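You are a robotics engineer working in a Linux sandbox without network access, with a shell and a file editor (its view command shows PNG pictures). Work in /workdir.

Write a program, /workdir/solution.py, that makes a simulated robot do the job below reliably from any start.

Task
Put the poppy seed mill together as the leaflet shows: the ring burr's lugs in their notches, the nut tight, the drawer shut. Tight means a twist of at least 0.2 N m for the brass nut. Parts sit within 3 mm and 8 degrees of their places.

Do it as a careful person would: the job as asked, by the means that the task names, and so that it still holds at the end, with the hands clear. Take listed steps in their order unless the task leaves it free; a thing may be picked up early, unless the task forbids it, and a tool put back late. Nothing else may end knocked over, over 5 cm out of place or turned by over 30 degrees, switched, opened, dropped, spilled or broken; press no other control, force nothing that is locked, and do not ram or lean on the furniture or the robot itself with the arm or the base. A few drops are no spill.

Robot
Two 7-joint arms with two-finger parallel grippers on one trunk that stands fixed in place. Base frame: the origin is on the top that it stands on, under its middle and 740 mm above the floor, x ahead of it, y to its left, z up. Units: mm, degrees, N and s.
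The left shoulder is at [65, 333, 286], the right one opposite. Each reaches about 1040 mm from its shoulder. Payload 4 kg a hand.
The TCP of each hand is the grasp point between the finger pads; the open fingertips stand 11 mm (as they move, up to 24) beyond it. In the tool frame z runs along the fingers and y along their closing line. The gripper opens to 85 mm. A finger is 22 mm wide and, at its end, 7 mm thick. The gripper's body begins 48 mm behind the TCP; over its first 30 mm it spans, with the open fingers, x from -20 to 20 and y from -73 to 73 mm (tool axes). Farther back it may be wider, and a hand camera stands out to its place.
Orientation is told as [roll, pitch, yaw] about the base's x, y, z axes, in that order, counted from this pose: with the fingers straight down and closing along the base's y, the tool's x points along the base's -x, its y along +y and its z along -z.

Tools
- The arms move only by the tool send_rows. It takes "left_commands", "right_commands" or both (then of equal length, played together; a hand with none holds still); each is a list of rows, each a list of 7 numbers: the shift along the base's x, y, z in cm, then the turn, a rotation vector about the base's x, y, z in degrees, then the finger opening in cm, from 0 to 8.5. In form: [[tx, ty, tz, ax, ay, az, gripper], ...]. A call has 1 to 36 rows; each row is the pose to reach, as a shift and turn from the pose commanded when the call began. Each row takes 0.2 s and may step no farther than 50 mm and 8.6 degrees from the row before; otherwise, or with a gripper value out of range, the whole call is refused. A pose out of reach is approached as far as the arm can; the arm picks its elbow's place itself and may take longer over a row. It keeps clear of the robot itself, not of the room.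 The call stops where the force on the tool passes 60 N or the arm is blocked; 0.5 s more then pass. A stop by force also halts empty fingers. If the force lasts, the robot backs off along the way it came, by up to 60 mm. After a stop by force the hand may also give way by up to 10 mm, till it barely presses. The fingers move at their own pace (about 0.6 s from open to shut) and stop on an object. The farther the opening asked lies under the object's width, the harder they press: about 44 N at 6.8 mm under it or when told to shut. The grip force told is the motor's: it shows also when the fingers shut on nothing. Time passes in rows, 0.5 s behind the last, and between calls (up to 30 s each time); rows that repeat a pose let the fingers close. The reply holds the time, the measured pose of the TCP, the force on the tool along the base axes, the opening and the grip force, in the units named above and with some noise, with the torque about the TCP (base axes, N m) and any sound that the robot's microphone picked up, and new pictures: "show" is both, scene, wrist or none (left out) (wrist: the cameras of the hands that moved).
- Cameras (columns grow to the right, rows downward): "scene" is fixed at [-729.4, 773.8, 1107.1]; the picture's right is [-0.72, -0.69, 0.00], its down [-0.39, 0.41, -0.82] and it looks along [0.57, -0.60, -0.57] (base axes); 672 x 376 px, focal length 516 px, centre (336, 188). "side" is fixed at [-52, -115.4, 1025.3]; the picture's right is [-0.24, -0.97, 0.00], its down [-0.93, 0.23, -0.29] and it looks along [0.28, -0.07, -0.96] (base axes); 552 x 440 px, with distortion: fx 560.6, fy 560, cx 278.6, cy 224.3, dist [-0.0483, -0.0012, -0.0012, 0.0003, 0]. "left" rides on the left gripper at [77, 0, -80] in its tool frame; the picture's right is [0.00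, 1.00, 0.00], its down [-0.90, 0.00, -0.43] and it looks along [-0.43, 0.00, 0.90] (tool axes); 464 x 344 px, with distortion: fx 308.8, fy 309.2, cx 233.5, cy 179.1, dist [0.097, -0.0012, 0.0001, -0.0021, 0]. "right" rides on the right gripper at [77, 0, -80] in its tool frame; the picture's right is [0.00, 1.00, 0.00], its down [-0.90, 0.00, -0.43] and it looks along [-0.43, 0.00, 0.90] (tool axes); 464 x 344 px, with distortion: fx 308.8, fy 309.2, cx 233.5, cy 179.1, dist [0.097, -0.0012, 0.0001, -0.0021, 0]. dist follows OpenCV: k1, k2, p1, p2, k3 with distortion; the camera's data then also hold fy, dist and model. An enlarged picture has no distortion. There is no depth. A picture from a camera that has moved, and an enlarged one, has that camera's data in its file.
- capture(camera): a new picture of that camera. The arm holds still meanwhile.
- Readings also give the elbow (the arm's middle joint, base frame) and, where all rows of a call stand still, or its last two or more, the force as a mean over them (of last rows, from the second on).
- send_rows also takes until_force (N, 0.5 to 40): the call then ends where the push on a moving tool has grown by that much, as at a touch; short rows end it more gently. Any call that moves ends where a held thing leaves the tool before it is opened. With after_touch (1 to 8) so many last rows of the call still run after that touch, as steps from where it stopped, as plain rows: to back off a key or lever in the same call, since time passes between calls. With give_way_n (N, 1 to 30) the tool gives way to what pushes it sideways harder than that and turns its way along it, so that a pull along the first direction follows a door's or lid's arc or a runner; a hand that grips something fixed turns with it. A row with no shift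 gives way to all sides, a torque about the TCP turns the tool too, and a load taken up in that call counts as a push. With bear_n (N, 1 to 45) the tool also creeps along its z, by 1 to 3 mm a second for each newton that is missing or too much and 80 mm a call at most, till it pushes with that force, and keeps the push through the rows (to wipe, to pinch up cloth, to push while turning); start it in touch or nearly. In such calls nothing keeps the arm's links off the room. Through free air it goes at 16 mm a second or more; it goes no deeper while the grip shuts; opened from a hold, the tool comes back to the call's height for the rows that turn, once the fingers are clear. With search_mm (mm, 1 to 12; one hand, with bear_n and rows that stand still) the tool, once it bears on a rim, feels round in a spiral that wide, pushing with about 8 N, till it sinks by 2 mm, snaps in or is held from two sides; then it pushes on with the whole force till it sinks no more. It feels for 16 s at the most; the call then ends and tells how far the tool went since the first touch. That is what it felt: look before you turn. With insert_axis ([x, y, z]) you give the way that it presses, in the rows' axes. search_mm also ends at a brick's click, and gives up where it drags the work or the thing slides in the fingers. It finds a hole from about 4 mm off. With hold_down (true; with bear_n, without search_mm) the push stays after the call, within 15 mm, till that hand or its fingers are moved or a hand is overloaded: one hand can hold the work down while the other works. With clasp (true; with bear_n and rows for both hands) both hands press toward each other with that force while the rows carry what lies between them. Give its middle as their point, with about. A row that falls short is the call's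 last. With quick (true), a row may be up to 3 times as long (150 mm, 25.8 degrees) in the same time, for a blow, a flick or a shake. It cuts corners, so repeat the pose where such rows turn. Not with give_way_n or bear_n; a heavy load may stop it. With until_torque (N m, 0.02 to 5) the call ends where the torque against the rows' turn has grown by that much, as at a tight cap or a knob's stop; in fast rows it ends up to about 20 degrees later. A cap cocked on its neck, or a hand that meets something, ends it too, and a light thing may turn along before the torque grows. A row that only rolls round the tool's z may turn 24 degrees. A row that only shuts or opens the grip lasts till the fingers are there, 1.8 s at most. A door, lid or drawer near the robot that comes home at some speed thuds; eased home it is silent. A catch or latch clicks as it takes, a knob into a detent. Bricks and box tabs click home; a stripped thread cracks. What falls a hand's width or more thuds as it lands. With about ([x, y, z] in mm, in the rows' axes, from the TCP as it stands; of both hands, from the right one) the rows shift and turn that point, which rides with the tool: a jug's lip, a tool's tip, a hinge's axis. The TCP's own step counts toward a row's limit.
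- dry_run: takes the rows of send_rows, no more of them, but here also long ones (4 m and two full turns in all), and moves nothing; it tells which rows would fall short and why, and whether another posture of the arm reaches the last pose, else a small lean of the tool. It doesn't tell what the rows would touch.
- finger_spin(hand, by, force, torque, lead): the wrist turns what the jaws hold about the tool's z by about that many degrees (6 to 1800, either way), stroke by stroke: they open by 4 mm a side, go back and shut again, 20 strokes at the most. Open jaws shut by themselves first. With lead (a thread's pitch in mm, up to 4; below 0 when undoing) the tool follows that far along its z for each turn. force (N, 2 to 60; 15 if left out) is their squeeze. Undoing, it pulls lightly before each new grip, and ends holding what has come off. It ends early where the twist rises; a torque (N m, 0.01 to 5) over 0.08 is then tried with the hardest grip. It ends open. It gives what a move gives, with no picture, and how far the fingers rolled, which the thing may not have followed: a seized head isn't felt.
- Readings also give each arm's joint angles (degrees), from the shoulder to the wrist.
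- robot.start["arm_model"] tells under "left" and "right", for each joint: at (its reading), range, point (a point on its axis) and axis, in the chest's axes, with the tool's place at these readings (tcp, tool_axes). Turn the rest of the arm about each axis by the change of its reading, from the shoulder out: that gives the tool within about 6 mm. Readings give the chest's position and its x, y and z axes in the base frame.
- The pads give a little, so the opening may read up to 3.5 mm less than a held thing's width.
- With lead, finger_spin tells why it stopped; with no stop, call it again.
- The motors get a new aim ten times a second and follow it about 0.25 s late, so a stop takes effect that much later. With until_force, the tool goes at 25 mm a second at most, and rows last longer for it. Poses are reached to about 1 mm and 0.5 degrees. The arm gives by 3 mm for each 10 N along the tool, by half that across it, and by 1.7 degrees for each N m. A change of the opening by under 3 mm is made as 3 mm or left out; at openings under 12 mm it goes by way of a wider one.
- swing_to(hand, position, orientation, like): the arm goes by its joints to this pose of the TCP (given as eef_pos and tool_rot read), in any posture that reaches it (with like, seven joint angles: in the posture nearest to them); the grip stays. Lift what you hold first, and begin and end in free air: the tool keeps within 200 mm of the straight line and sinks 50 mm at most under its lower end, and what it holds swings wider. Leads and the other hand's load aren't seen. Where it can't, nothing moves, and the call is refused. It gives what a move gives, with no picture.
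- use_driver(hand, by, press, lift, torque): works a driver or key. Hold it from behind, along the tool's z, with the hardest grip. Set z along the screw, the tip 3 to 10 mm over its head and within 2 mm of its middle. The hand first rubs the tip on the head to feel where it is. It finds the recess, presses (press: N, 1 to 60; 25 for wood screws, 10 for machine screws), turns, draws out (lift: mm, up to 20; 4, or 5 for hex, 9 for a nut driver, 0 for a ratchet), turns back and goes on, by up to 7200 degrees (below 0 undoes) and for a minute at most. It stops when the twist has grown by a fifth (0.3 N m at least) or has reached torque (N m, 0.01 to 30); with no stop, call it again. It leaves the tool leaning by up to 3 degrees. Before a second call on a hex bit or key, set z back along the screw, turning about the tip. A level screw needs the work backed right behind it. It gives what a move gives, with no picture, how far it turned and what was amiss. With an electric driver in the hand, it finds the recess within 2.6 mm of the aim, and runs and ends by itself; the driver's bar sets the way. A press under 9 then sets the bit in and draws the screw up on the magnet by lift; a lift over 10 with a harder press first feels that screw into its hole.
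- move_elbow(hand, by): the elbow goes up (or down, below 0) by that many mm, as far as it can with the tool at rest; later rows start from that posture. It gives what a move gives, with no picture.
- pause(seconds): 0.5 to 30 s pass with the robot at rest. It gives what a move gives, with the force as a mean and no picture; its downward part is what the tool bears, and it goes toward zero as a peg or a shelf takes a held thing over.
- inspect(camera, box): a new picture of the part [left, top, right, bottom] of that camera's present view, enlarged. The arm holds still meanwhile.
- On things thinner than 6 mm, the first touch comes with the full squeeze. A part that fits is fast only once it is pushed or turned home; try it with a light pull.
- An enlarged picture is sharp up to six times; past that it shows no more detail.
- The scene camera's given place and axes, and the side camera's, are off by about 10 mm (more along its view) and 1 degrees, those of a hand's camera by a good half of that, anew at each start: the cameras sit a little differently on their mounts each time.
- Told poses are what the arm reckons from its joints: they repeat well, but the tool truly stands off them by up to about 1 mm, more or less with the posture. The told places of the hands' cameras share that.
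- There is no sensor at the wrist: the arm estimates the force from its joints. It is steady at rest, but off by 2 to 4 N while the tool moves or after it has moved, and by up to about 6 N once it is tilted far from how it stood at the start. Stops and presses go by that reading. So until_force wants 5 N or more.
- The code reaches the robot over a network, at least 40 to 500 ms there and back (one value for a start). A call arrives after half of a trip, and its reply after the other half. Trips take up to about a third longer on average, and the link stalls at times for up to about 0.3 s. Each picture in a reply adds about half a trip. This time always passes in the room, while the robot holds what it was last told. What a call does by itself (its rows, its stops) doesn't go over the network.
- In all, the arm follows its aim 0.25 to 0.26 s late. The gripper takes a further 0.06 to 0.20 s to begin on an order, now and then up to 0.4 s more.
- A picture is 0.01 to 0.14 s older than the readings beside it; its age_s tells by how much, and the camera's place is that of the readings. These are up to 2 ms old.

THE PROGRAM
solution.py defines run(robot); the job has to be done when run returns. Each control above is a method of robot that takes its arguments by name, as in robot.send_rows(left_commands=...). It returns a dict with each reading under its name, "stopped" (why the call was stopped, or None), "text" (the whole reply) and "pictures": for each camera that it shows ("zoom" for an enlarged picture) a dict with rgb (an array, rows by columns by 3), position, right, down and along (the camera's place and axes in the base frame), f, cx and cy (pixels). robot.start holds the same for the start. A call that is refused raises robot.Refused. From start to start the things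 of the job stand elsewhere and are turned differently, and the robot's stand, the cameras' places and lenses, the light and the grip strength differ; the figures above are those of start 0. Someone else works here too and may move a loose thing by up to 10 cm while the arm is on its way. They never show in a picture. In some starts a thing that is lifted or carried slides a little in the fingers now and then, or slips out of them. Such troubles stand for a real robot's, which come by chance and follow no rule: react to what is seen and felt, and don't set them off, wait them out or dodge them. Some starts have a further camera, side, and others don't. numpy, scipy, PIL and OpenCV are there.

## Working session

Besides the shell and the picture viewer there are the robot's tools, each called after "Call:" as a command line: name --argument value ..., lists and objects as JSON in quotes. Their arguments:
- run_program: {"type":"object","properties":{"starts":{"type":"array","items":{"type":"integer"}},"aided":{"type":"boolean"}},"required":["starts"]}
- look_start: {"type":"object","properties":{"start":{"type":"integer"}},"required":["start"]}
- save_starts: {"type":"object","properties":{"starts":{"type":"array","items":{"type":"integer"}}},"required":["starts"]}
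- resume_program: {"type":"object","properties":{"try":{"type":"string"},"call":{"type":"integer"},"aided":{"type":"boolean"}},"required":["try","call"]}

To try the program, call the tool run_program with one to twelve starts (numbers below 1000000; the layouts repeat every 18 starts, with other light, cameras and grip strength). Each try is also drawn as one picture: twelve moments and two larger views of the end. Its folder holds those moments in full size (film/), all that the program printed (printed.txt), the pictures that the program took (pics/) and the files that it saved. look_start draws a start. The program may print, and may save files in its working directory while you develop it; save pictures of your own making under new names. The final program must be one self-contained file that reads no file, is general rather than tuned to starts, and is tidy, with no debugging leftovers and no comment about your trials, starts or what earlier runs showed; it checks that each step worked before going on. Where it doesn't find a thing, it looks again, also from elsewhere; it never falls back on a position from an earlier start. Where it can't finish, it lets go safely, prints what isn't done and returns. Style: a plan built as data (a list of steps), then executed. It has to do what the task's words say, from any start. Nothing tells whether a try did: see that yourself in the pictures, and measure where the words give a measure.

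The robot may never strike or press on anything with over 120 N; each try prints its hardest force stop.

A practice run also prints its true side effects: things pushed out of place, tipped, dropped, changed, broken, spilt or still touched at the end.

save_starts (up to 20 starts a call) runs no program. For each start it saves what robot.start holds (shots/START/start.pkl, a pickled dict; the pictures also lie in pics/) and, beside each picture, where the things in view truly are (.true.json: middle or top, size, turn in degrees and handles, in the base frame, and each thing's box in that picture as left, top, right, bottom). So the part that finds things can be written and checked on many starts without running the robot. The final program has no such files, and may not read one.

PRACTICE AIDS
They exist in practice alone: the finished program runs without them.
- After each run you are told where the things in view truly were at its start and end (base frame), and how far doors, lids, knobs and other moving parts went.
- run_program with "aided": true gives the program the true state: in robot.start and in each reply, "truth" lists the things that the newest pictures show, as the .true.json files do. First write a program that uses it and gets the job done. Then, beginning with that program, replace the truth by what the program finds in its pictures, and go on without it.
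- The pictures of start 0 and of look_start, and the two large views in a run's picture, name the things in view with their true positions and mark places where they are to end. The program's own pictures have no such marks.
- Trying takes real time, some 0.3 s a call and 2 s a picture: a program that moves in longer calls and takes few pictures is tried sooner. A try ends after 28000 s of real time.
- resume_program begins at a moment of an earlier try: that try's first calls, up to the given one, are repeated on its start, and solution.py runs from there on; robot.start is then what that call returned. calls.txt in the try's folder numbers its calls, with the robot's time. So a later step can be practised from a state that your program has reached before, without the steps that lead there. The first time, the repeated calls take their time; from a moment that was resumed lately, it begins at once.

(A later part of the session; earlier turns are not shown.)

```bash
cd /workdir && cat src/d_arm.py src/e_world.py src/f_planner.py
```

```text
# -------------------------------------------------------------------------------------- arms

WIDE_OPEN = 85.0


def fingertips(opening):
    """How far the fingertips stand beyond the TCP; they swing on 57 mm links."""
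    return 24.2 - 57.15 + np.sqrt(57.15 ** 2 - (opening / 2 - 6) ** 2)


def finger_solids(opening):
    tip, gap = fingertips(opening), opening / 2
    return [solid for side in (-1, 1) for solid in (
        box((-11.5, 11.5), (side * gap, side * (gap + 9)), (tip - 16, tip + 0.5)),
        box((-13, 13), (side * gap, side * (gap + 15)), (tip - 38, tip - 16)),
        box((-20, 20), (side * gap, side * (gap + 28)), (tip - 70, tip - 38)))]


class Chain:
    """An arm's kinematics, with its elbow kept up in the plane of shoulder and wrist."""
    FREE = [0, 1, 3, 4, 5, 6]

    def __init__(self, model, chest):
        self.rest, self.limits = np.array(model["at"]), np.array(model["range"])
        self.axes, self.points = unit(np.array(model["axis"])), np.array(model["point"]) + chest
        self.tool = frame(np.array(model["tcp"]) + chest, np.array(model["tool_axes"]).T)
        self.roll_sense = np.sign(self.axes[6] @ self.tool[:3, 2])

    def forward(self, joints):
        """The tool's poses, and each joint's point and axis, for joint angles (n, 7)."""
        links, points, axes = np.tile(np.eye(4), (len(joints), 1, 1)), [], []
        for angle, point, axis in zip(np.radians(joints - self.rest).T, self.points, self.axes):
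            points.append(links[:, :3, :3] @ point + links[:, :3, 3])
            axes.append(links[:, :3, :3] @ axis)
            links[:, :3, :3] = links[:, :3, :3] @ Rotation.from_rotvec(angle[:, None] * axis).as_matrix()
            links[:, :3, 3] = points[-1] - links[:, :3, :3] @ point
        return links @ self.tool, np.stack(points, 1), np.stack(axes, 1)

    def inverse(self, poses):
        """Joint angles for tool poses, and how far within their limits (below 0: out of reach)."""
        wrist = poses[:, :3, 3] - 310 * poses[:, :3, 2] - self.points[0]
        joints = np.tile([0, 25, 0, 90, 0, 65, 0.0], (len(poses), 1))
        joints[:, 0] = self.axes[0, 2] * np.degrees(np.arctan2(wrist[:, 1], wrist[:, 0]))
        twist = (invert(self.forward(joints)[0]) @ poses).transpose(1, 2, 0)
        joints[:, 6] = heading(twist) * self.roll_sense
        for _ in range(14):
            tools, points, axes = self.forward(joints)
            turns = Rotation.from_matrix(poses[:, :3, :3] @ tools[:, :3, :3].transpose(0, 2, 1))
            error = np.hstack([(poses - tools)[:, :3, 3] / 300, turns.as_rotvec()])
            slopes = np.dstack([np.cross(axes, tools[:, None, :3, 3] - points) / 300, axes])[:, self.FREE]
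            step = np.linalg.solve(slopes @ slopes.transpose(0, 2, 1) + 1e-3 * np.eye(6),
                                   slopes @ error[..., None])[..., 0]
            joints[:, self.FREE] += np.degrees(step / np.maximum(1, 2 * np.abs(step).max(1, keepdims=True)))
            joints[:, 3] = joints[:, 3].clip(5, 170)
        joints = (joints + 180) % 360 - 180
        margin = np.minimum(joints - self.limits[:, 0], self.limits[:, 1] - joints).min(1)
        return joints, np.where(np.linalg.norm(error, axis=1) < 3e-3, margin, -99)


class Arm:
    """One arm with its gripper and camera."""

    def __init__(self, robot, side):
        self.robot, self.side = robot, side
        self.chain = Chain(robot.start["arm_model"][side], np.array(robot.start["chest position"]))
        self.read(robot.start)
        self.opening, self.lens = min(self.width, WIDE_OPEN), robot.start["pictures"][side]
        self.camera = Camera(invert(self.pose) @ picture_pose(self.lens))

    def read(self, reply):
        rotation = Rotation.from_euler("xyz", reply[f"{self.side}_tool_rot"], degrees=True)
        self.pose = frame(reply[f"{self.side}_eef_pos"], rotation.as_matrix()) @ FINGERS_DOWN
        self.joints = np.array(reply[f"{self.side}_joint angles"])
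        self.force = np.array(reply[f"{self.side}_contact_force"])
        self.width = reply[f"{self.side}_grip_width"]
        return reply

    @property
    def pads(self):
        """The pose of the spot between the finger pads that holds a part."""
        return self.pose @ shift(z=fingertips(self.width) - 6)

    def swing(self, joints):
        """Go to joint angles in free air, in legs short enough to need no detour."""
        poses = self.chain.forward(np.linspace(self.joints, joints, 13))[0]
        path = poses[:, :3, 3]
        chord = np.linspace(path[0], path[-1], 13)
        if np.linalg.norm(path - chord, axis=1).max() > 130 or path[:, 2].min() < chord[:, 2].min() - 30:
            self.swing((self.joints + joints) / 2)
            return self.swing(joints)
        angles = Rotation.from_matrix((poses[-1] @ FINGERS_DOWN)[:3, :3]).as_euler("xyz", degrees=True)
        reply = self.read(self.robot.swing_to(hand=self.side, position=path[-1].tolist(),
                                              orientation=angles.tolist(), like=joints.tolist()))
        if reply["stopped"]:
            raise Setback(f"the {self.side} arm was stopped: {reply['stopped']}")

    def send(self, steps, **options):
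        """Run rows given as shifts in mm and turns; gives why they were stopped, if they were."""
        rows = [[*(step[:3] / 10).tolist(), *step[3:].tolist(), self.opening / 10]
                for step in np.asarray(steps, float)]
        return self.read(self.robot.send_rows(**{f"{self.side}_commands": rows}, **options))["stopped"]

    def move(self, offset, spin=(0, 0, 0), pace=25.0, **options):
        """Shift and turn the tool in a straight line, by at most `pace` mm a row."""
        count = int(max(min(np.linalg.norm(offset) / pace, 34), np.linalg.norm(spin) / 6)) + 1
        return self.send(np.outer(np.arange(1, count + 1) / count, np.r_[offset, spin]), **options)

    def go(self, pose, pace=25.0, **options):
        spin = Rotation.from_matrix(pose[:3, :3] @ self.pose[:3, :3].T).as_rotvec(degrees=True)
        return self.move((pose - self.pose)[:3, 3], spin, pace, **options)

    def reach(self, pose):
        """Go to a pose in free air."""
        stopped = self.go(pose)
        if stopped:
            raise Setback(f"the {self.side} arm was stopped: {stopped}")

    def settle(self, pose):
        """Go to a pose in free air, and take up what the arm falls short of it."""
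        for _ in range(3):
            self.reach(pose)
            if np.abs(pose - self.pose)[:3, 3].max() < 0.25:
                return

    def grip(self, opening):
        self.opening = float(np.clip(opening, 0, WIDE_OPEN))
        self.send(np.zeros((2, 6)))

    def view(self, picture):
        return View(picture, self.camera, [(self.pose, finger_solids(self.width))])

    def enlarge(self, corners):
        return self.robot.inspect(camera=self.side, box=[float(c) for c in corners])["pictures"]["zoom"]

    def look(self, point, radius):
        """An enlarged view of what lies within a radius of a point."""
        eye = self.pose @ self.camera.on_tool @ nudge(self.camera.error)
        x, y, z = carry(invert(eye), point[None])[0]
        size = np.array(self.lens["rgb"].shape[1::-1])
        half = size * np.clip(self.lens["f"] * radius / z / size[1], 1 / 12, 1 / 2)
        middle = np.array([self.lens["cx"], self.lens["cy"]]) + self.lens["f"] * np.array([x, y]) / z
        middle = np.clip(middle, half, size - half)
        return self.view(self.enlarge([*(middle - half), *(middle + half)]))

    def look_round(self):
        """The camera's whole view at twice its resolution."""
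        size = np.array(self.lens["rgb"].shape[1::-1])
        tile = size // 2 + 6
        corners = [(size - tile) * [i, j] for j in (0, 1) for i in (0, 1)]
        return self.view(stitched([self.enlarge([*corner, *(corner + tile)]) for corner in corners]))

    def eye_on(self, point, distance, slant, spin=0.0, bearing=None):
        """The tool pose at which the camera looks at a point from a distance.

        The hand slants back from the bearing (its shoulder's to the point, if left out). With no
        spin about its own axis its camera is outermost, and looks straight down at a slant of 25.
        """
        if bearing is None:
            bearing = np.degrees(np.arctan2(*(point - self.chain.points[0])[1::-1]))
        pose = turn("z", bearing) @ turn("y", -slant) @ turn("z", 180 + spin) @ FINGERS_DOWN
        return moved(pose, point - carry(pose @ self.camera.on_tool, distance * UP[None])[0])


# ------------------------------------------------------------------------------- obstacles

def hand_spheres(opening):
    """The hand as spheres (x, y, z, radius) in the tool frame."""
    tip, gap = fingertips(opening), opening / 2
    pads = [(x, gap + 3.5, tip - 3.5, 3.5) for x in (-8.5, -3, 3, 8.5)]
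    pads += [(x, gap + r, tip - back, r) for back, r in ((11, 5), (21, 6), (31, 7)) for x in (r - 12, 12 - r)]
    links = [(x, y, z, r) for x in (-7, 7) for y, z, r in (
        (gap + 16, tip - 50, 13), (gap / 2 + 33, tip / 2 - 62, 13), (min(gap + 35, 58), -76, 15))]
    links += [(0, 24, -68, 20), (0, 24, -92, 20), (78, 12, -94, 21), (55, 28, -149, 24)]
    middle = [(0, 0, -67, 20), (0, 0, -120, 39), (0, 0, -160, 42), (0, 0, -210, 47), (0, 0, -260, 47),
              (-44, 0, -98, 21), (48, 0, -105, 16), (55, 0, -149, 24)]
    flip = [1, -1, 1, 1]
    return np.vstack([pads, np.multiply(pads, flip), links, np.multiply(links, flip), middle])


TRANSIT = 240.0
PARKING = {"left": (300, 570, 400), "right": (230, -625, 400)}
TRUNK = [(shift(), [rod(50, 0, 45), rod(30, 0, 105), box((-110, 75), (-27, 27), (88, 105))]),
         (shift(-6, 0, 105) @ turn("y", -13), [rod(24, 0, 700)])]
UPPER_ARMS = {"left": (shift(60, 330), [rod(52, 0, 760)]), "right": (shift(60, -330), [rod(52, 0, 760)])}
EASEL = [Solid([(-0.82, 0, 0.57), UP, (-1, 0, 0), (0, 1, 0), (0, -1, 0)], [4, 270, 4, 250, 250])]


def clearance(bodies, poses, spheres):
    """The least gap between spheres that ride on each pose and the bodies."""
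    return (distance_to(bodies, carry(poses, spheres[:, :3])) - spheres[:, 3]).min(-1)


def postures(arm, poses):
    """Joint angles for tool poses, and the play left to the joints' ends and to the robot's body."""
    joints, margin = arm.chain.inverse(poses)
    links = arm.chain.forward(joints)[1][:, 2:6]
    links = np.hstack([links, (links[:, 1:] + links[:, :-1]) / 2])
    body = TRUNK + [upper_arm for side, upper_arm in UPPER_ARMS.items() if side != arm.side]
    return joints, np.minimum(margin, (distance_to(body, links).min(1) - 64) / 1.2)


def raised(poses):
    """The poses lifted to the transit height, where they lie below it."""
    return moved(poses, np.maximum(TRANSIT - poses[..., 2, 3:], 0) * UP)


@dataclass
class Bench:
    """What is known to stand on the table. The easel and fitted parts are in the mill's frame."""
    mill: np.ndarray = None
    easel: np.ndarray = field(default_factory=lambda: shift(78))
    loose: dict = field(default_factory=dict)
    fitted: dict = field(default_factory=dict)
    work_area: np.ndarray = None    # the hull of where the job's things stood: a, b, c of its sides

    def with_loose(self, shape, pose):
        return replace(self, loose={**self.loose, shape: pose})

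    def with_fitted(self, parts):
        fitted = self.fitted | {part.shape: part.seat for part in parts}
        return replace(self, fitted=fitted,
                       loose={shape: pose for shape, pose in self.loose.items() if shape not in fitted})

    def mark_work_area(self):
        rims = [carry(pose, circle(0.8 * shape.size, 0, 12, *shape.middle[:2])[:, :3])
                for shape, pose in {MILL: self.mill, **self.loose}.items()]
        self.work_area = ConvexHull(np.vstack(rims)[:, :2]).equations

    def beyond_work_area(self, points):
        """How far points lie outside the work area, where other things may stand."""
        return (points[..., :2] @ self.work_area[:, :2].T + self.work_area[:, 2]).max(-1)

    def things(self, but=None):
        placed = {} if self.mill is None else {MILL: self.mill}
        placed |= self.loose | {shape: self.mill @ seat for shape, seat in self.fitted.items()}
        return [(pose, shape.solids) for shape, pose in placed.items() if shape is not but]

    def obstacles(self, arm, but=None):
        parked = [(shift(x, y, z), [rod(110, -30, 500)]) for side, (x, y, z) in PARKING.items()
                  if side != arm.side]
        behind = [] if self.mill is None else [(self.mill @ self.easel, EASEL)]
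        return [*self.things(but), *TRUNK, *UPPER_ARMS.values(), *parked, *behind]


# ---------------------------------------------------------------------------- choosing a grasp

HOVER = 75.0
TILTS = (0, 12, -12, 25, -25, 35, -35)
AWKWARD = 9.0                       # above this cost a part is first moved to a handier place


@dataclass(eq=False)
class Grip:
    tool: np.ndarray                # the tool's pose in the part's frame
    width: float
    cost: float

    @property
    def opening(self):
        return min(self.width + 12, WIDE_OPEN)


def pinches(width, low, yaws=(0,), x=0.0, cost=0.0, tilts=TILTS):
    """Grips from above, across a part, with the fingertips `low` over its underside."""
    return [Grip(shift(x) @ turn("z", yaw)
                 @ shift(-np.clip(tilt / 4, -5, 5), 0, low + 11 * abs(np.sin(np.radians(tilt))))
                 @ turn("y", tilt) @ FINGERS_DOWN @ shift(z=-fingertips(width)), width, cost + (tilt / 15) ** 2)
            for yaw in yaws for tilt in tilts]


def round_pinches(width, low):
    """Grips on a small round part; where room is short, it may lie off the middle of the pads."""
    return pinches(width, low) + [grip for x in (-4, 4)
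                                  for grip in pinches(width, low, x=x, cost=1.5, tilts=(0, 6, -6, 12, -12))]


def lying_crank_pinches():
    """Slanting grips on the knob, which suit the crank lying and standing; and grips on its lying arm."""
    on_knob = [Grip(shift(CRANK_ARM, 0, 27) @ turn("x", side * slant) @ turn("z", yaw) @ FINGERS_DOWN
                    @ shift(z=2.5 - fingertips(22.5)), 22.5, (slant - 42) ** 2 / 200)
               for side in (-1, 1) for yaw in (90, 270) for slant in (22, 32, 42, 52, 60)]
    on_arm = [Grip(shift(35, 0, 6) @ turn("x", roll) @ turn("z", yaw) @ turn("y", tilt) @ FINGERS_DOWN
                   @ shift(z=5 - abs(tilt) / 6 - fingertips(7)), 7.0, (tilt / 15) ** 2)
              for roll in (-90, 90) for yaw in (0, 180) for tilt in TILTS[:5]]
    return on_knob + on_arm


def wall_pinches(tilts):
    """Grips on the funnel's sloping wall."""
    return [Grip(shift(45.75, 0, 40) @ turn("y", 29) @ turn("z", yaw) @ turn("y", tilt) @ FINGERS_DOWN
                 @ shift(z=20 - abs(tilt) / 6 - fingertips(4)), 4.0, abs(tilt) / 12)
            for yaw in (90, 270) for tilt in tilts]


def plate_pinches():
    """Grips on the top of the drawer's front plate, just clear of its knob and its side walls."""
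    return [Grip(shift(-4, 0, KNOB_Z) @ turn("x", tilt) @ shift(y=tilt / 10) @ turn("z", yaw) @ FINGERS_DOWN
                 @ shift(z=-10.5 - fingertips(8)), 8.0, 2 + (tilt / 25) ** 2)
            for yaw in (90, 270) for tilt in TILTS]


def knob_touches():
    """Tool poses in the drawer's frame at which the tip of the shut fingers touches its knob."""
    return np.array([shift(KNOB_END, 0, KNOB_Z + 2.5) @ turn("x", roll) @ turn("y", -tilt) @ shift(-11)
                     @ turn("z", yaw) @ FINGERS_DOWN @ shift(z=-fingertips(0))
                     for roll in (0, 15, -15, 30, -30) for tilt in (12, 18, 24) for yaw in (0, 180)])


def knob_sag(back):
    """How far the knob hangs low, at the most, with the drawer wedged in the play of its opening."""
    return min(4.5 * (back + 24) / max(DRAWER_LENGTH + 4 - back, 1), 15)


@dataclass(eq=False)
class Part:
    """A part and how it goes into the mill; distances count back from its seat along `way`."""
    shape: Shape
    seat: np.ndarray                # its pose in the mill's frame
    grips: list
    entry: float                    # where it is still well clear of the mill
    mouth: float                    # just before its close fit begins
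    release: float                  # where the fingers let go of it
    rest: float                     # where, at the farthest, it then has to stand
    trials: list                    # the offsets (x, y, z, turn) from its seat to try in turn
    landmark: tuple                 # the point of it to look at once it is fitted
    focus: tuple                    # the point of the mill to look at while it goes in
    way: tuple = (0, 0, -1)
    sags: tuple = (0,)              # the angles at which it may hang when it is part of the way in
    side_grips: tuple = ()          # the grips for it when it has fallen over


@dataclass(eq=False)
class Transfer:
    """A way to take a part to a goal."""
    cost: float
    arm: Arm
    grip: Grip
    source: np.ndarray
    spin: np.ndarray
    goal: np.ndarray


def path_costs(bench, arm, shape, paths, opening, wanted_gap):
    """How ill each path of tool poses (n, k, 4, 4) suits the arm, and the wrist's roll on it.

    The cost is infinite if the path cannot be taken. Its last four poses span the arm's postures.
    """
    spheres = hand_spheres(opening)
    gap = clearance(bench.obstacles(arm, shape), paths, spheres).min(1)
    points = carry(paths, spheres[:, :3])
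    astray = np.minimum(bench.beyond_work_area(points), 100 - points[..., 2]) + spheres[:, 3]
    margin, roll = np.full(len(paths), -1.0), np.zeros(len(paths))
    clear = np.flatnonzero((gap > 1.5) & ((points[..., 2] - spheres[:, 3]).min((1, 2)) > 0.5))
    if len(clear):
        joints, margins = postures(arm, paths[clear, -4:].reshape(-1, 4, 4))
        margin[clear], roll[clear] = margins.reshape(-1, 4).min(1), joints[::4, 6]
    cost = (6 * np.maximum(1 - gap / wanted_gap, 0) ** 2 + np.maximum(25 - margin, 0) ** 2 / 100
            + np.maximum(astray.max((1, 2)) - 25, 0) / 10)
    return np.where(margin > 4, cost, np.inf), roll


def pick_paths(tools):
    """In along the fingers from the hover, and straight up with the part."""
    hover = tools @ shift(z=-HOVER)
    return np.stack([*[tools @ shift(z=-back) for back in (20, 45)],
                     *[moved(tools, up * UP) for up in (30, 60, 100)],
                     tools, hover, raised(hover), raised(tools)], 1)


def place_paths(tools, way, near, far):
    """In along the way from `far` to `near`, and out along the fingers and up."""
    line = [moved(tools, -way * back) for back in np.linspace(near, far, 6)]
    out = line[0] @ shift(z=-35)
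    return np.stack([*line[1:-1], out, moved(out, 40 * UP),
                     line[0], raised(out), line[-1], raised(line[-1])], 1)


def best_transfer(bench, arms, shape, grips, goals, way, near, far, shunned=()):
    """The cheapest way for one of the arms to take a part to one of the goal poses.

    Shunned are the tool poses of grasps that did not work.
    """
    pose, spins, best = bench.loose[shape], shape.spins, None
    for arm in arms:
        for grip in sorted(grips, key=lambda grip: grip.cost):
            cost = grip.cost + (0 if arm is arms[0] else 0.5)
            if best and cost >= best.cost:
                break
            picks = pose @ spins @ grip.tool
            taking, roll_from = path_costs(bench, arm, shape, pick_paths(picks), grip.opening, 14)
            if np.isinf(taking).all():
                continue
            for failed in shunned:
                apart = np.linalg.norm((picks - failed)[:, :3] / [0.7, 0.7, 0.7, 12], axis=(1, 2))
                taking += 2 * np.exp(-apart ** 2)
            leaving, roll_to = path_costs(bench, arm, shape, place_paths(goals @ grip.tool, way, near, far),
                                          grip.width + 9, 4)
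            costs = cost + taking[:, None] + leaving + np.abs(roll_from[:, None] - roll_to) / 300
            spin, goal = np.unravel_index(costs.argmin(), costs.shape)
            if costs.min() < (best.cost if best else np.inf):
                best = Transfer(costs.min(), arm, grip, pose, spins[spin], goals[goal])
    return best


def plan_fitting(bench, arms, part, shunned=()):
    return best_transfer(bench, arms, part.shape, part.grips, bench.mill @ part.seat @ part.shape.spins,
                         bench.mill[:3, :3] @ part.way, part.release, part.entry, shunned)


def plan_pushing(bench, arms, part):
    """The arm and the tool's last pose for pushing the drawer shut; None if there is no room."""
    tools = bench.mill @ part.seat @ knob_touches()
    paths = place_paths(tools, bench.mill[:3, :3] @ part.way, 0, part.entry)
    costs = np.array([path_costs(bench, arm, part.shape, paths, 0, 14)[0] + (arm is not arms[0]) / 2
                      for arm in arms]) + np.abs(tools[:, :3, 1] @ UP) * 3
    arm, tool = np.unravel_index(costs.argmin(), costs.shape)
    return (arms[arm], invert(bench.mill) @ tools[tool]) if np.isfinite(costs.min()) else None


def free_spots(bench, arms, shape):
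    """Places between the things on the table, the roomiest and handiest first."""
    grid = np.stack(np.meshgrid(np.arange(100, 600, 15.0), np.arange(-700, 700, 15.0), [20.0]), -1)
    grid = grid.reshape(-1, 3)
    grid = grid[bench.beyond_work_area(grid) < -shape.size]
    room = distance_to(bench.obstacles(arms[0], shape), grid) - shape.size
    reach = np.array([np.linalg.norm(grid[:, :2] - arm.chain.points[0][:2], axis=1) for arm in arms])
    merit = np.minimum(room, 70) - np.maximum(np.abs(reach - 450) - 150, 0).sum(0) / 3
    spots = []
    for index in np.argsort(-merit):
        if room[index] > min(15, room.max() / 2) and all(np.linalg.norm(grid[index] - spot) > 70 for spot in spots):
            spots.append(grid[index])
    return [shift(x, y) for x, y, _ in spots[:4]]


def standing_places(bench, arms, shape):
    """Upright poses on all free spots, turned every way."""
    return np.array([spot @ turn("z", yaw) @ shift(-shape.middle[0])
                     for spot in free_spots(bench, arms, shape) for yaw in range(0, 360, 30)])


def plan_righting(bench, arms, part, shunned=()):
    return best_transfer(bench, arms, part.shape, part.side_grips,
                         standing_places(bench, arms, part.shape), -UP, 0, 45, shunned)


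def plan_setting_down(bench, arms, shape, grips, onward, shunned=()):
    """A way to move a part, as it lies, to where its onward move is easy; the cost is that of both."""
    pose, best = bench.loose[shape], None
    lying = moved(pose, -shape.centre(pose) * [1, 1, 0])
    for spot in free_spots(bench, arms, shape):
        for yaw in np.arange(0, 360 if lean(pose) > TIPPED else shape.period or 1, 45):
            goal = spot @ turn("z", yaw) @ lying
            second = onward(goal)
            first = second and best_transfer(bench, arms, shape, grips, goal @ shape.spins, -UP, 0, 45, shunned)
            if first and first.cost + second.cost < (best.cost if best else np.inf):
                best = replace(first, cost=first.cost + second.cost)
        if best and best.cost < AWKWARD:
            break
    return best
```

```bash
cd /workdir && cat src/g_job.py src/i_plan.py
```

```text
# ------------------------------------------------------------------------ looking and travelling

PARTS = [DRAWER, FUNNEL, RING, CRANK, CONE, NUT, WASHER]
SURE = 0.7                          # a score above which a sighting needs no second look
TABLE_STATIONS = [(300, -150), (300, -420), (300, 130), (470, -150), (470, -420), (470, 130),
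                  (170, -150), (300, -650), (300, 400), (30, -170), (30, 170)]
MILL_STATIONS = [(-110, 110), (-110, -110), (-260, -130), (-260, 130), (40, -130), (40, 130)]


def facing_robot(mill):
    return mill if mill[0, 0] > 0 else mill @ turn("z", 180)


def has_moved(shape, old, new):
    return (np.linalg.norm(shape.centre(new) - shape.centre(old)) > 9
            or abs(heading(invert(old) @ new)) > 8)


class Lookout:
    """The two arms and what their cameras have seen; one arm works while the other is parked."""

    def __init__(self, robot):
        self.robot, self.bench = robot, Bench()
        self.arms = {side: Arm(robot, side) for side in ("left", "right")}
        self.arm, self.mill_for = None, {}

    @property
    def ready_arms(self):
        """The arms with a calibrated camera (before that, both), the working one first."""
        arms = [arm for arm in self.arms.values() if arm.camera.calibrated] or self.arms.values()
        return sorted(arms, key=lambda arm: arm is not self.arm)

    def park(self, arm):
        self.arm = arm
        self.travel(shift(*PARKING[arm.side]) @ turn("z", 180) @ FINGERS_DOWN)

    def use(self, arm):
        for other in self.arms.values():
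            if other is not arm and self.arm in (other, None):
                self.park(other)
        self.arm, self.bench.mill = arm, self.mill_for.get(arm.side, self.bench.mill)

    def travel(self, goal, load=np.zeros((0, 4))):
        """Go to a pose in free air, over the top of everything; the load is given as spheres."""
        arm = self.arm
        if arm.pose[2, 3] < TRANSIT - 10:
            arm.reach(raised(arm.pose))
        (end,), (margin,) = arm.chain.inverse(raised(goal)[None])
        if margin < 0:
            raise Setback(f"the {arm.side} arm cannot reach that far")
        middle = (arm.joints + end) / 2
        spheres = np.vstack([hand_spheres(arm.width), load])
        bodies = self.bench.obstacles(arm) + [(shift(), [rod(2000, -10, 130)])]

        def room(via):
            path = np.vstack([np.linspace(arm.joints, via, 16), np.linspace(via, end, 16)])
            return min(clearance(bodies, arm.chain.forward(path[2:-2])[0], spheres).min(), 20)

        vias = [middle + [0, -back, 0, bend, 0, back - bend, 0]
                for back, bend in ((0, 0), (10, 0), (0, -15), (20, 0), (10, -20), (30, 10), (25, -20))]
        via = max(vias, key=room)
        if via is not vias[0]:
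            arm.swing(via)
        arm.swing(end)
        if goal[2, 3] < TRANSIT - 1:
            arm.reach(goal)

    def go_to_look(self, arm, poses):
        """Take the arm to the first of the poses that suits it; tells whether there was one."""
        poses = np.array(poses)
        gaps = clearance(self.bench.obstacles(arm), poses, hand_spheres(WIDE_OPEN))
        margins = np.minimum(postures(arm, poses)[1], postures(arm, raised(poses))[1])
        for pose in poses[(gaps > 20) & (margins > 10) & ((poses @ arm.camera.on_tool)[:, 2, 2] < -0.55)]:
            with suppress(self.robot.Refused):
                self.use(arm)
                self.travel(pose)
                if arm.opening < WIDE_OPEN - 3:
                    arm.grip(WIDE_OPEN)
                return True
        return False

    def overviews(self, stations, height=520):
        """Wide views straight down on the table, from those of the stations that an arm reaches."""
        for x, y in stations:
            for arm in self.ready_arms:
                if self.go_to_look(arm, [arm.eye_on(np.array([x, y, 0.0]), height, 25, bearing=bearing)
                                         for bearing in (0, 45, -45, 90, -90, 135, -135, 180)]):
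                    yield arm.look_round()
                    break

    def find_mill(self):
        best = None
        for view in self.overviews(TABLE_STATIONS):
            best = max(filter(None, [best, detect(view, MILL)]), key=lambda item: item[1], default=None)
            if best and best[1] > 0.6:
                break
        if not best:
            raise Setback("the mill is not in sight")
        self.bench.mill = facing_robot(best[0])

    def calibrate(self, arm):
        """Look at the bare mill from all round, to learn where the camera and the mill truly are."""
        target, sightings = MILL.centre(self.bench.mill), []
        for spin, distance in ((-145, 220), (-75, 380), (0, 220), (75, 380), (145, 220)):
            if self.go_to_look(arm, [arm.eye_on(target, far, slant, share * spin)
                                     for share in (1, 0.7, 0.5) for far in (distance, 290)
                                     for slant in (18, 5, 30, 42, -10)]):
                view = arm.look(target, 105)
                found = detect(view, MILL)
                if found:
                    sightings.append((view, facing_robot(found[0])))
        if len(sightings) >= 4:
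            mill, error = calibrate(sightings, self.bench.mill, 1.0 if self.mill_for else 10.0)
            if error < 0.45:
                arm.camera.calibrated = True
                self.mill_for[arm.side] = self.bench.mill = mill

    def calibrate_cameras(self):
        for arm in sorted(self.arms.values(),
                          key=lambda arm: np.linalg.norm(arm.chain.points[0] - self.bench.mill[:3, 3])):
            self.calibrate(arm)
        if not self.mill_for:
            raise Setback("the views of the mill do not agree")

    def search(self, shapes, views, finders=(detect,)):
        """Look for parts on the table in view after view; gives the views that it took."""
        scores, taken = dict.fromkeys(shapes, 0.5), []
        for view in views:
            taken.append(view)
            for shape in [shape for shape in shapes if scores[shape] < SURE]:
                for find in finders:
                    found = find(view, shape, self.bench.things(shape))
                    if found and found[1] > scores[shape]:
                        self.bench.loose[shape], scores[shape] = found
            if min(scores.values()) >= SURE:
                break
        return taken

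    def stations_round_mill(self):
        spots = carry(self.bench.mill, np.c_[MILL_STATIONS, np.zeros(len(MILL_STATIONS))])
        return [(max(x, 150), y) for x, y, _ in spots]

    def survey(self):
        views = self.search(PARTS, self.overviews(self.stations_round_mill()))
        self.bench.mark_work_area()
        foot = leaflet_foot(views, self.bench.mill)
        if foot is not None:
            self.bench.easel = foot

    def find_again(self, shape, lost_at):
        """Search for a part that may have fallen over, beginning where it was lost."""
        views = chain(self.overviews([lost_at], 330),
                      self.overviews([lost_at, *self.stations_round_mill(), *TABLE_STATIONS]))
        self.search([shape], views, (detect, detect_tipped))
        if shape not in self.bench.loose:
            raise DeadEnd(f"the {shape.name} is not in sight")

    def sight(self, shape):
        """Measure a loose part from close by, and make sure that nothing round it has been moved."""
        loose, expected = self.bench.loose, self.bench.loose[shape]
        centre = shape.centre(expected)
        wide, changed = self.arm.look(centre, 400), []
        for other, old in loose.items():
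            near = np.linalg.norm(other.centre(old) - centre) < 200 + other.size
            found = near and lean(old) < TIPPED and detect(wide, other, self.bench.things(other))
            if found and found[1] > SURE and has_moved(other, old, other.turned_like(found[0], old)):
                loose[other] = found[0]
                changed.append(other.name)
        if changed:
            raise Setback(f"the {' and the '.join(changed)} stood elsewhere")
        view, others = self.arm.look(centre, shape.size + 22), self.bench.things(shape)
        found = lean(expected) < TIPPED and detect(view, shape, others)
        if not found or found[1] < SURE:
            found = max(filter(None, [found, follow_push(view, shape, expected, centre, others)]),
                        key=lambda item: item[1])
        if found[1] < 0.5:
            del loose[shape]
            raise Setback(f"the {shape.name} is gone from its place")
        loose[shape] = shape.turned_like(found[0], expected)
        if has_moved(shape, expected, loose[shape]):
            raise Setback(f"the {shape.name} stood elsewhere")
        return loose[shape]

    def sight_mill(self, view, in_front=()):
        """The mill's pose as this view has it, which takes out the arm's own error here."""
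        mill = self.bench.mill
        found, score = refine(view, MILL, mill, [1.5, 1.5, 0.5, 0, 0, 0.3], (1.5, 1.0, 0.7, 0.5),
                              others=[*self.bench.things(MILL), *in_front])
        return found if score > 0.35 else mill

    def sight_on_mill(self, part):
        """How far back from its seat a part stands on the mill, and its pose; None if not there."""
        target = carry(self.bench.mill @ part.seat, np.array([part.landmark]))[0]
        for arm in self.ready_arms:
            if self.go_to_look(arm, [arm.eye_on(target, 240, slant, spin) for spin, slant in (
                    (140, 12), (-140, 12), (90, 25), (-90, 25), (120, 0), (-120, 0), (0, 50), (0, -5))]):
                break
        view = self.arm.look(target, 80)
        seat = self.sight_mill(view, [(self.bench.mill @ part.seat, part.shape.solids)]) @ part.seat
        poses = [seat @ turn("y", -sag) @ frame(np.multiply(part.way, -back))
                 for sag in part.sags for back in np.arange(-1, part.mouth, 1.5)]
        pose, score = find_along(view, part.shape, poses, self.bench.things(part.shape))
        return (-(invert(seat) @ pose)[:3, 3] @ part.way, pose) if score > 0.5 else None


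# -------------------------------------------------------------------------------------- the plan

SHAFT_TRIALS = [(0, 0, 0, 0), (0, 0, 0, 0), (1, 0, 0, 1.5), (-1, 0, 0, -1.5), (0, 1, 0, 0), (0, -1, 0, 0),
                (2, 0, 0, -2.5), (-2, 0, 0, 2.5)]
DRAWER_TRIALS = [(0, aside, up, 0) for aside, up in
                 ((0, 1.5), (0, 3), (0, 0), (1.2, 1.5), (-1.2, 1.5), (1.2, 3.5), (-1.2, 3.5), (0, -1.5))]


def on_shaft(shape, z, yaw, grips, close_fit, release, rest=0.0, side_grips=()):
    """A part that goes down the shaft to the height z; its close fit begins at `close_fit`."""
    return Part(shape, shift(z=z) @ turn("z", yaw), grips, SHAFT_TIP + 10 - z, close_fit + 4 - z, release, rest,
                SHAFT_TRIALS, landmark=shape.middle, focus=(0, 0, 85), side_grips=side_grips)


WASHER_PART = on_shaft(WASHER, DECK, 0, round_pinches(23, 1.5), SHOULDER, 29)
CONE_PART = on_shaft(CONE, DECK + 8, 0, round_pinches(38, 1.5), SHOULDER, 22)
RING_PART = on_shaft(RING, DECK, 90, pinches(57, 26, range(0, 180, 15)), HOUSING_TOP, 6)
FUNNEL_PART = on_shaft(FUNNEL, DECK + 24, 0, wall_pinches((0, 20, -20)), DECK + 36, 0,
                       side_grips=wall_pinches((20, -20, 35, -35)))
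CRANK_PART = on_shaft(CRANK, SHOULDER, -90,
                      pinches(22, 2, (0, 180)) + pinches(22, 2, (-30, 30, 150, 210), cost=1.5), HEX_TOP, 0,
                      side_grips=lying_crank_pinches())
NUT_PART = on_shaft(NUT, CRANK_TOP, 0, round_pinches(NUT_WIDTH, 2), SHAFT_TIP, 6, 6)
DRAWER_PART = Part(DRAWER, shift(OPENING_X, 0, SILL), pinches(59, 14, (0, 180), 24) + plate_pinches(),
                   entry=DRAWER_LENGTH + 14, mouth=DRAWER_LENGTH + 7, release=64, rest=DRAWER_LENGTH,
                   trials=DRAWER_TRIALS, landmark=(-35, 0, 30), focus=(OPENING_X, 0, 40),
                   way=(1, 0, 0), sags=(0, 3.5, 7))
ORDER = [WASHER_PART, CONE_PART, RING_PART, FUNNEL_PART, CRANK_PART, NUT_PART, DRAWER_PART]


@dataclass
class Step:
    what: str
    action: Callable
    arguments: tuple = ()
    tries: int = 12


PLAN = [
    Step("find the mill", Job.find_mill, tries=2),
    Step("calibrate the hand cameras", Job.calibrate_cameras, tries=2),
    Step("find the parts", Job.survey, tries=2),
    Step("make sure the crank can be got at later", Job.make_handy, (CRANK_PART, ORDER[:4])),
    Step("make sure the nut can be got at later", Job.make_handy, (NUT_PART, ORDER[:5])),
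    Step("put the thrust washer on the shaft", Job.fit, (WASHER_PART,)),
    Step("put the cone burr on the shaft", Job.fit, (CONE_PART,)),
    Step("set the ring burr's lugs in their notches", Job.fit, (RING_PART,)),
    Step("set the funnel on the ring burr", Job.fit, (FUNNEL_PART,)),
    Step("put the crank on the shaft's hexagon", Job.fit, (CRANK_PART,)),
    Step("put the nut on the thread", Job.fit, (NUT_PART,)),
    Step("screw the nut tight", Job.tighten, (NUT_PART,), tries=4),
    Step("put the drawer in its opening", Job.fit, (DRAWER_PART,)),
    Step("push the drawer shut", Job.shut, (DRAWER_PART,), tries=6),
]


def run(robot):
    job = Job(robot)
    for index, step in enumerate(PLAN):
        if not job.carry_out(step):
            print("Not done: " + "; ".join(undone.what for undone in PLAN[index:]) + ".")
            break
    else:
        print("The mill is put together.")
    if job.arm:
        with suppress(*job.mishaps):
            job.park(job.arm)
```

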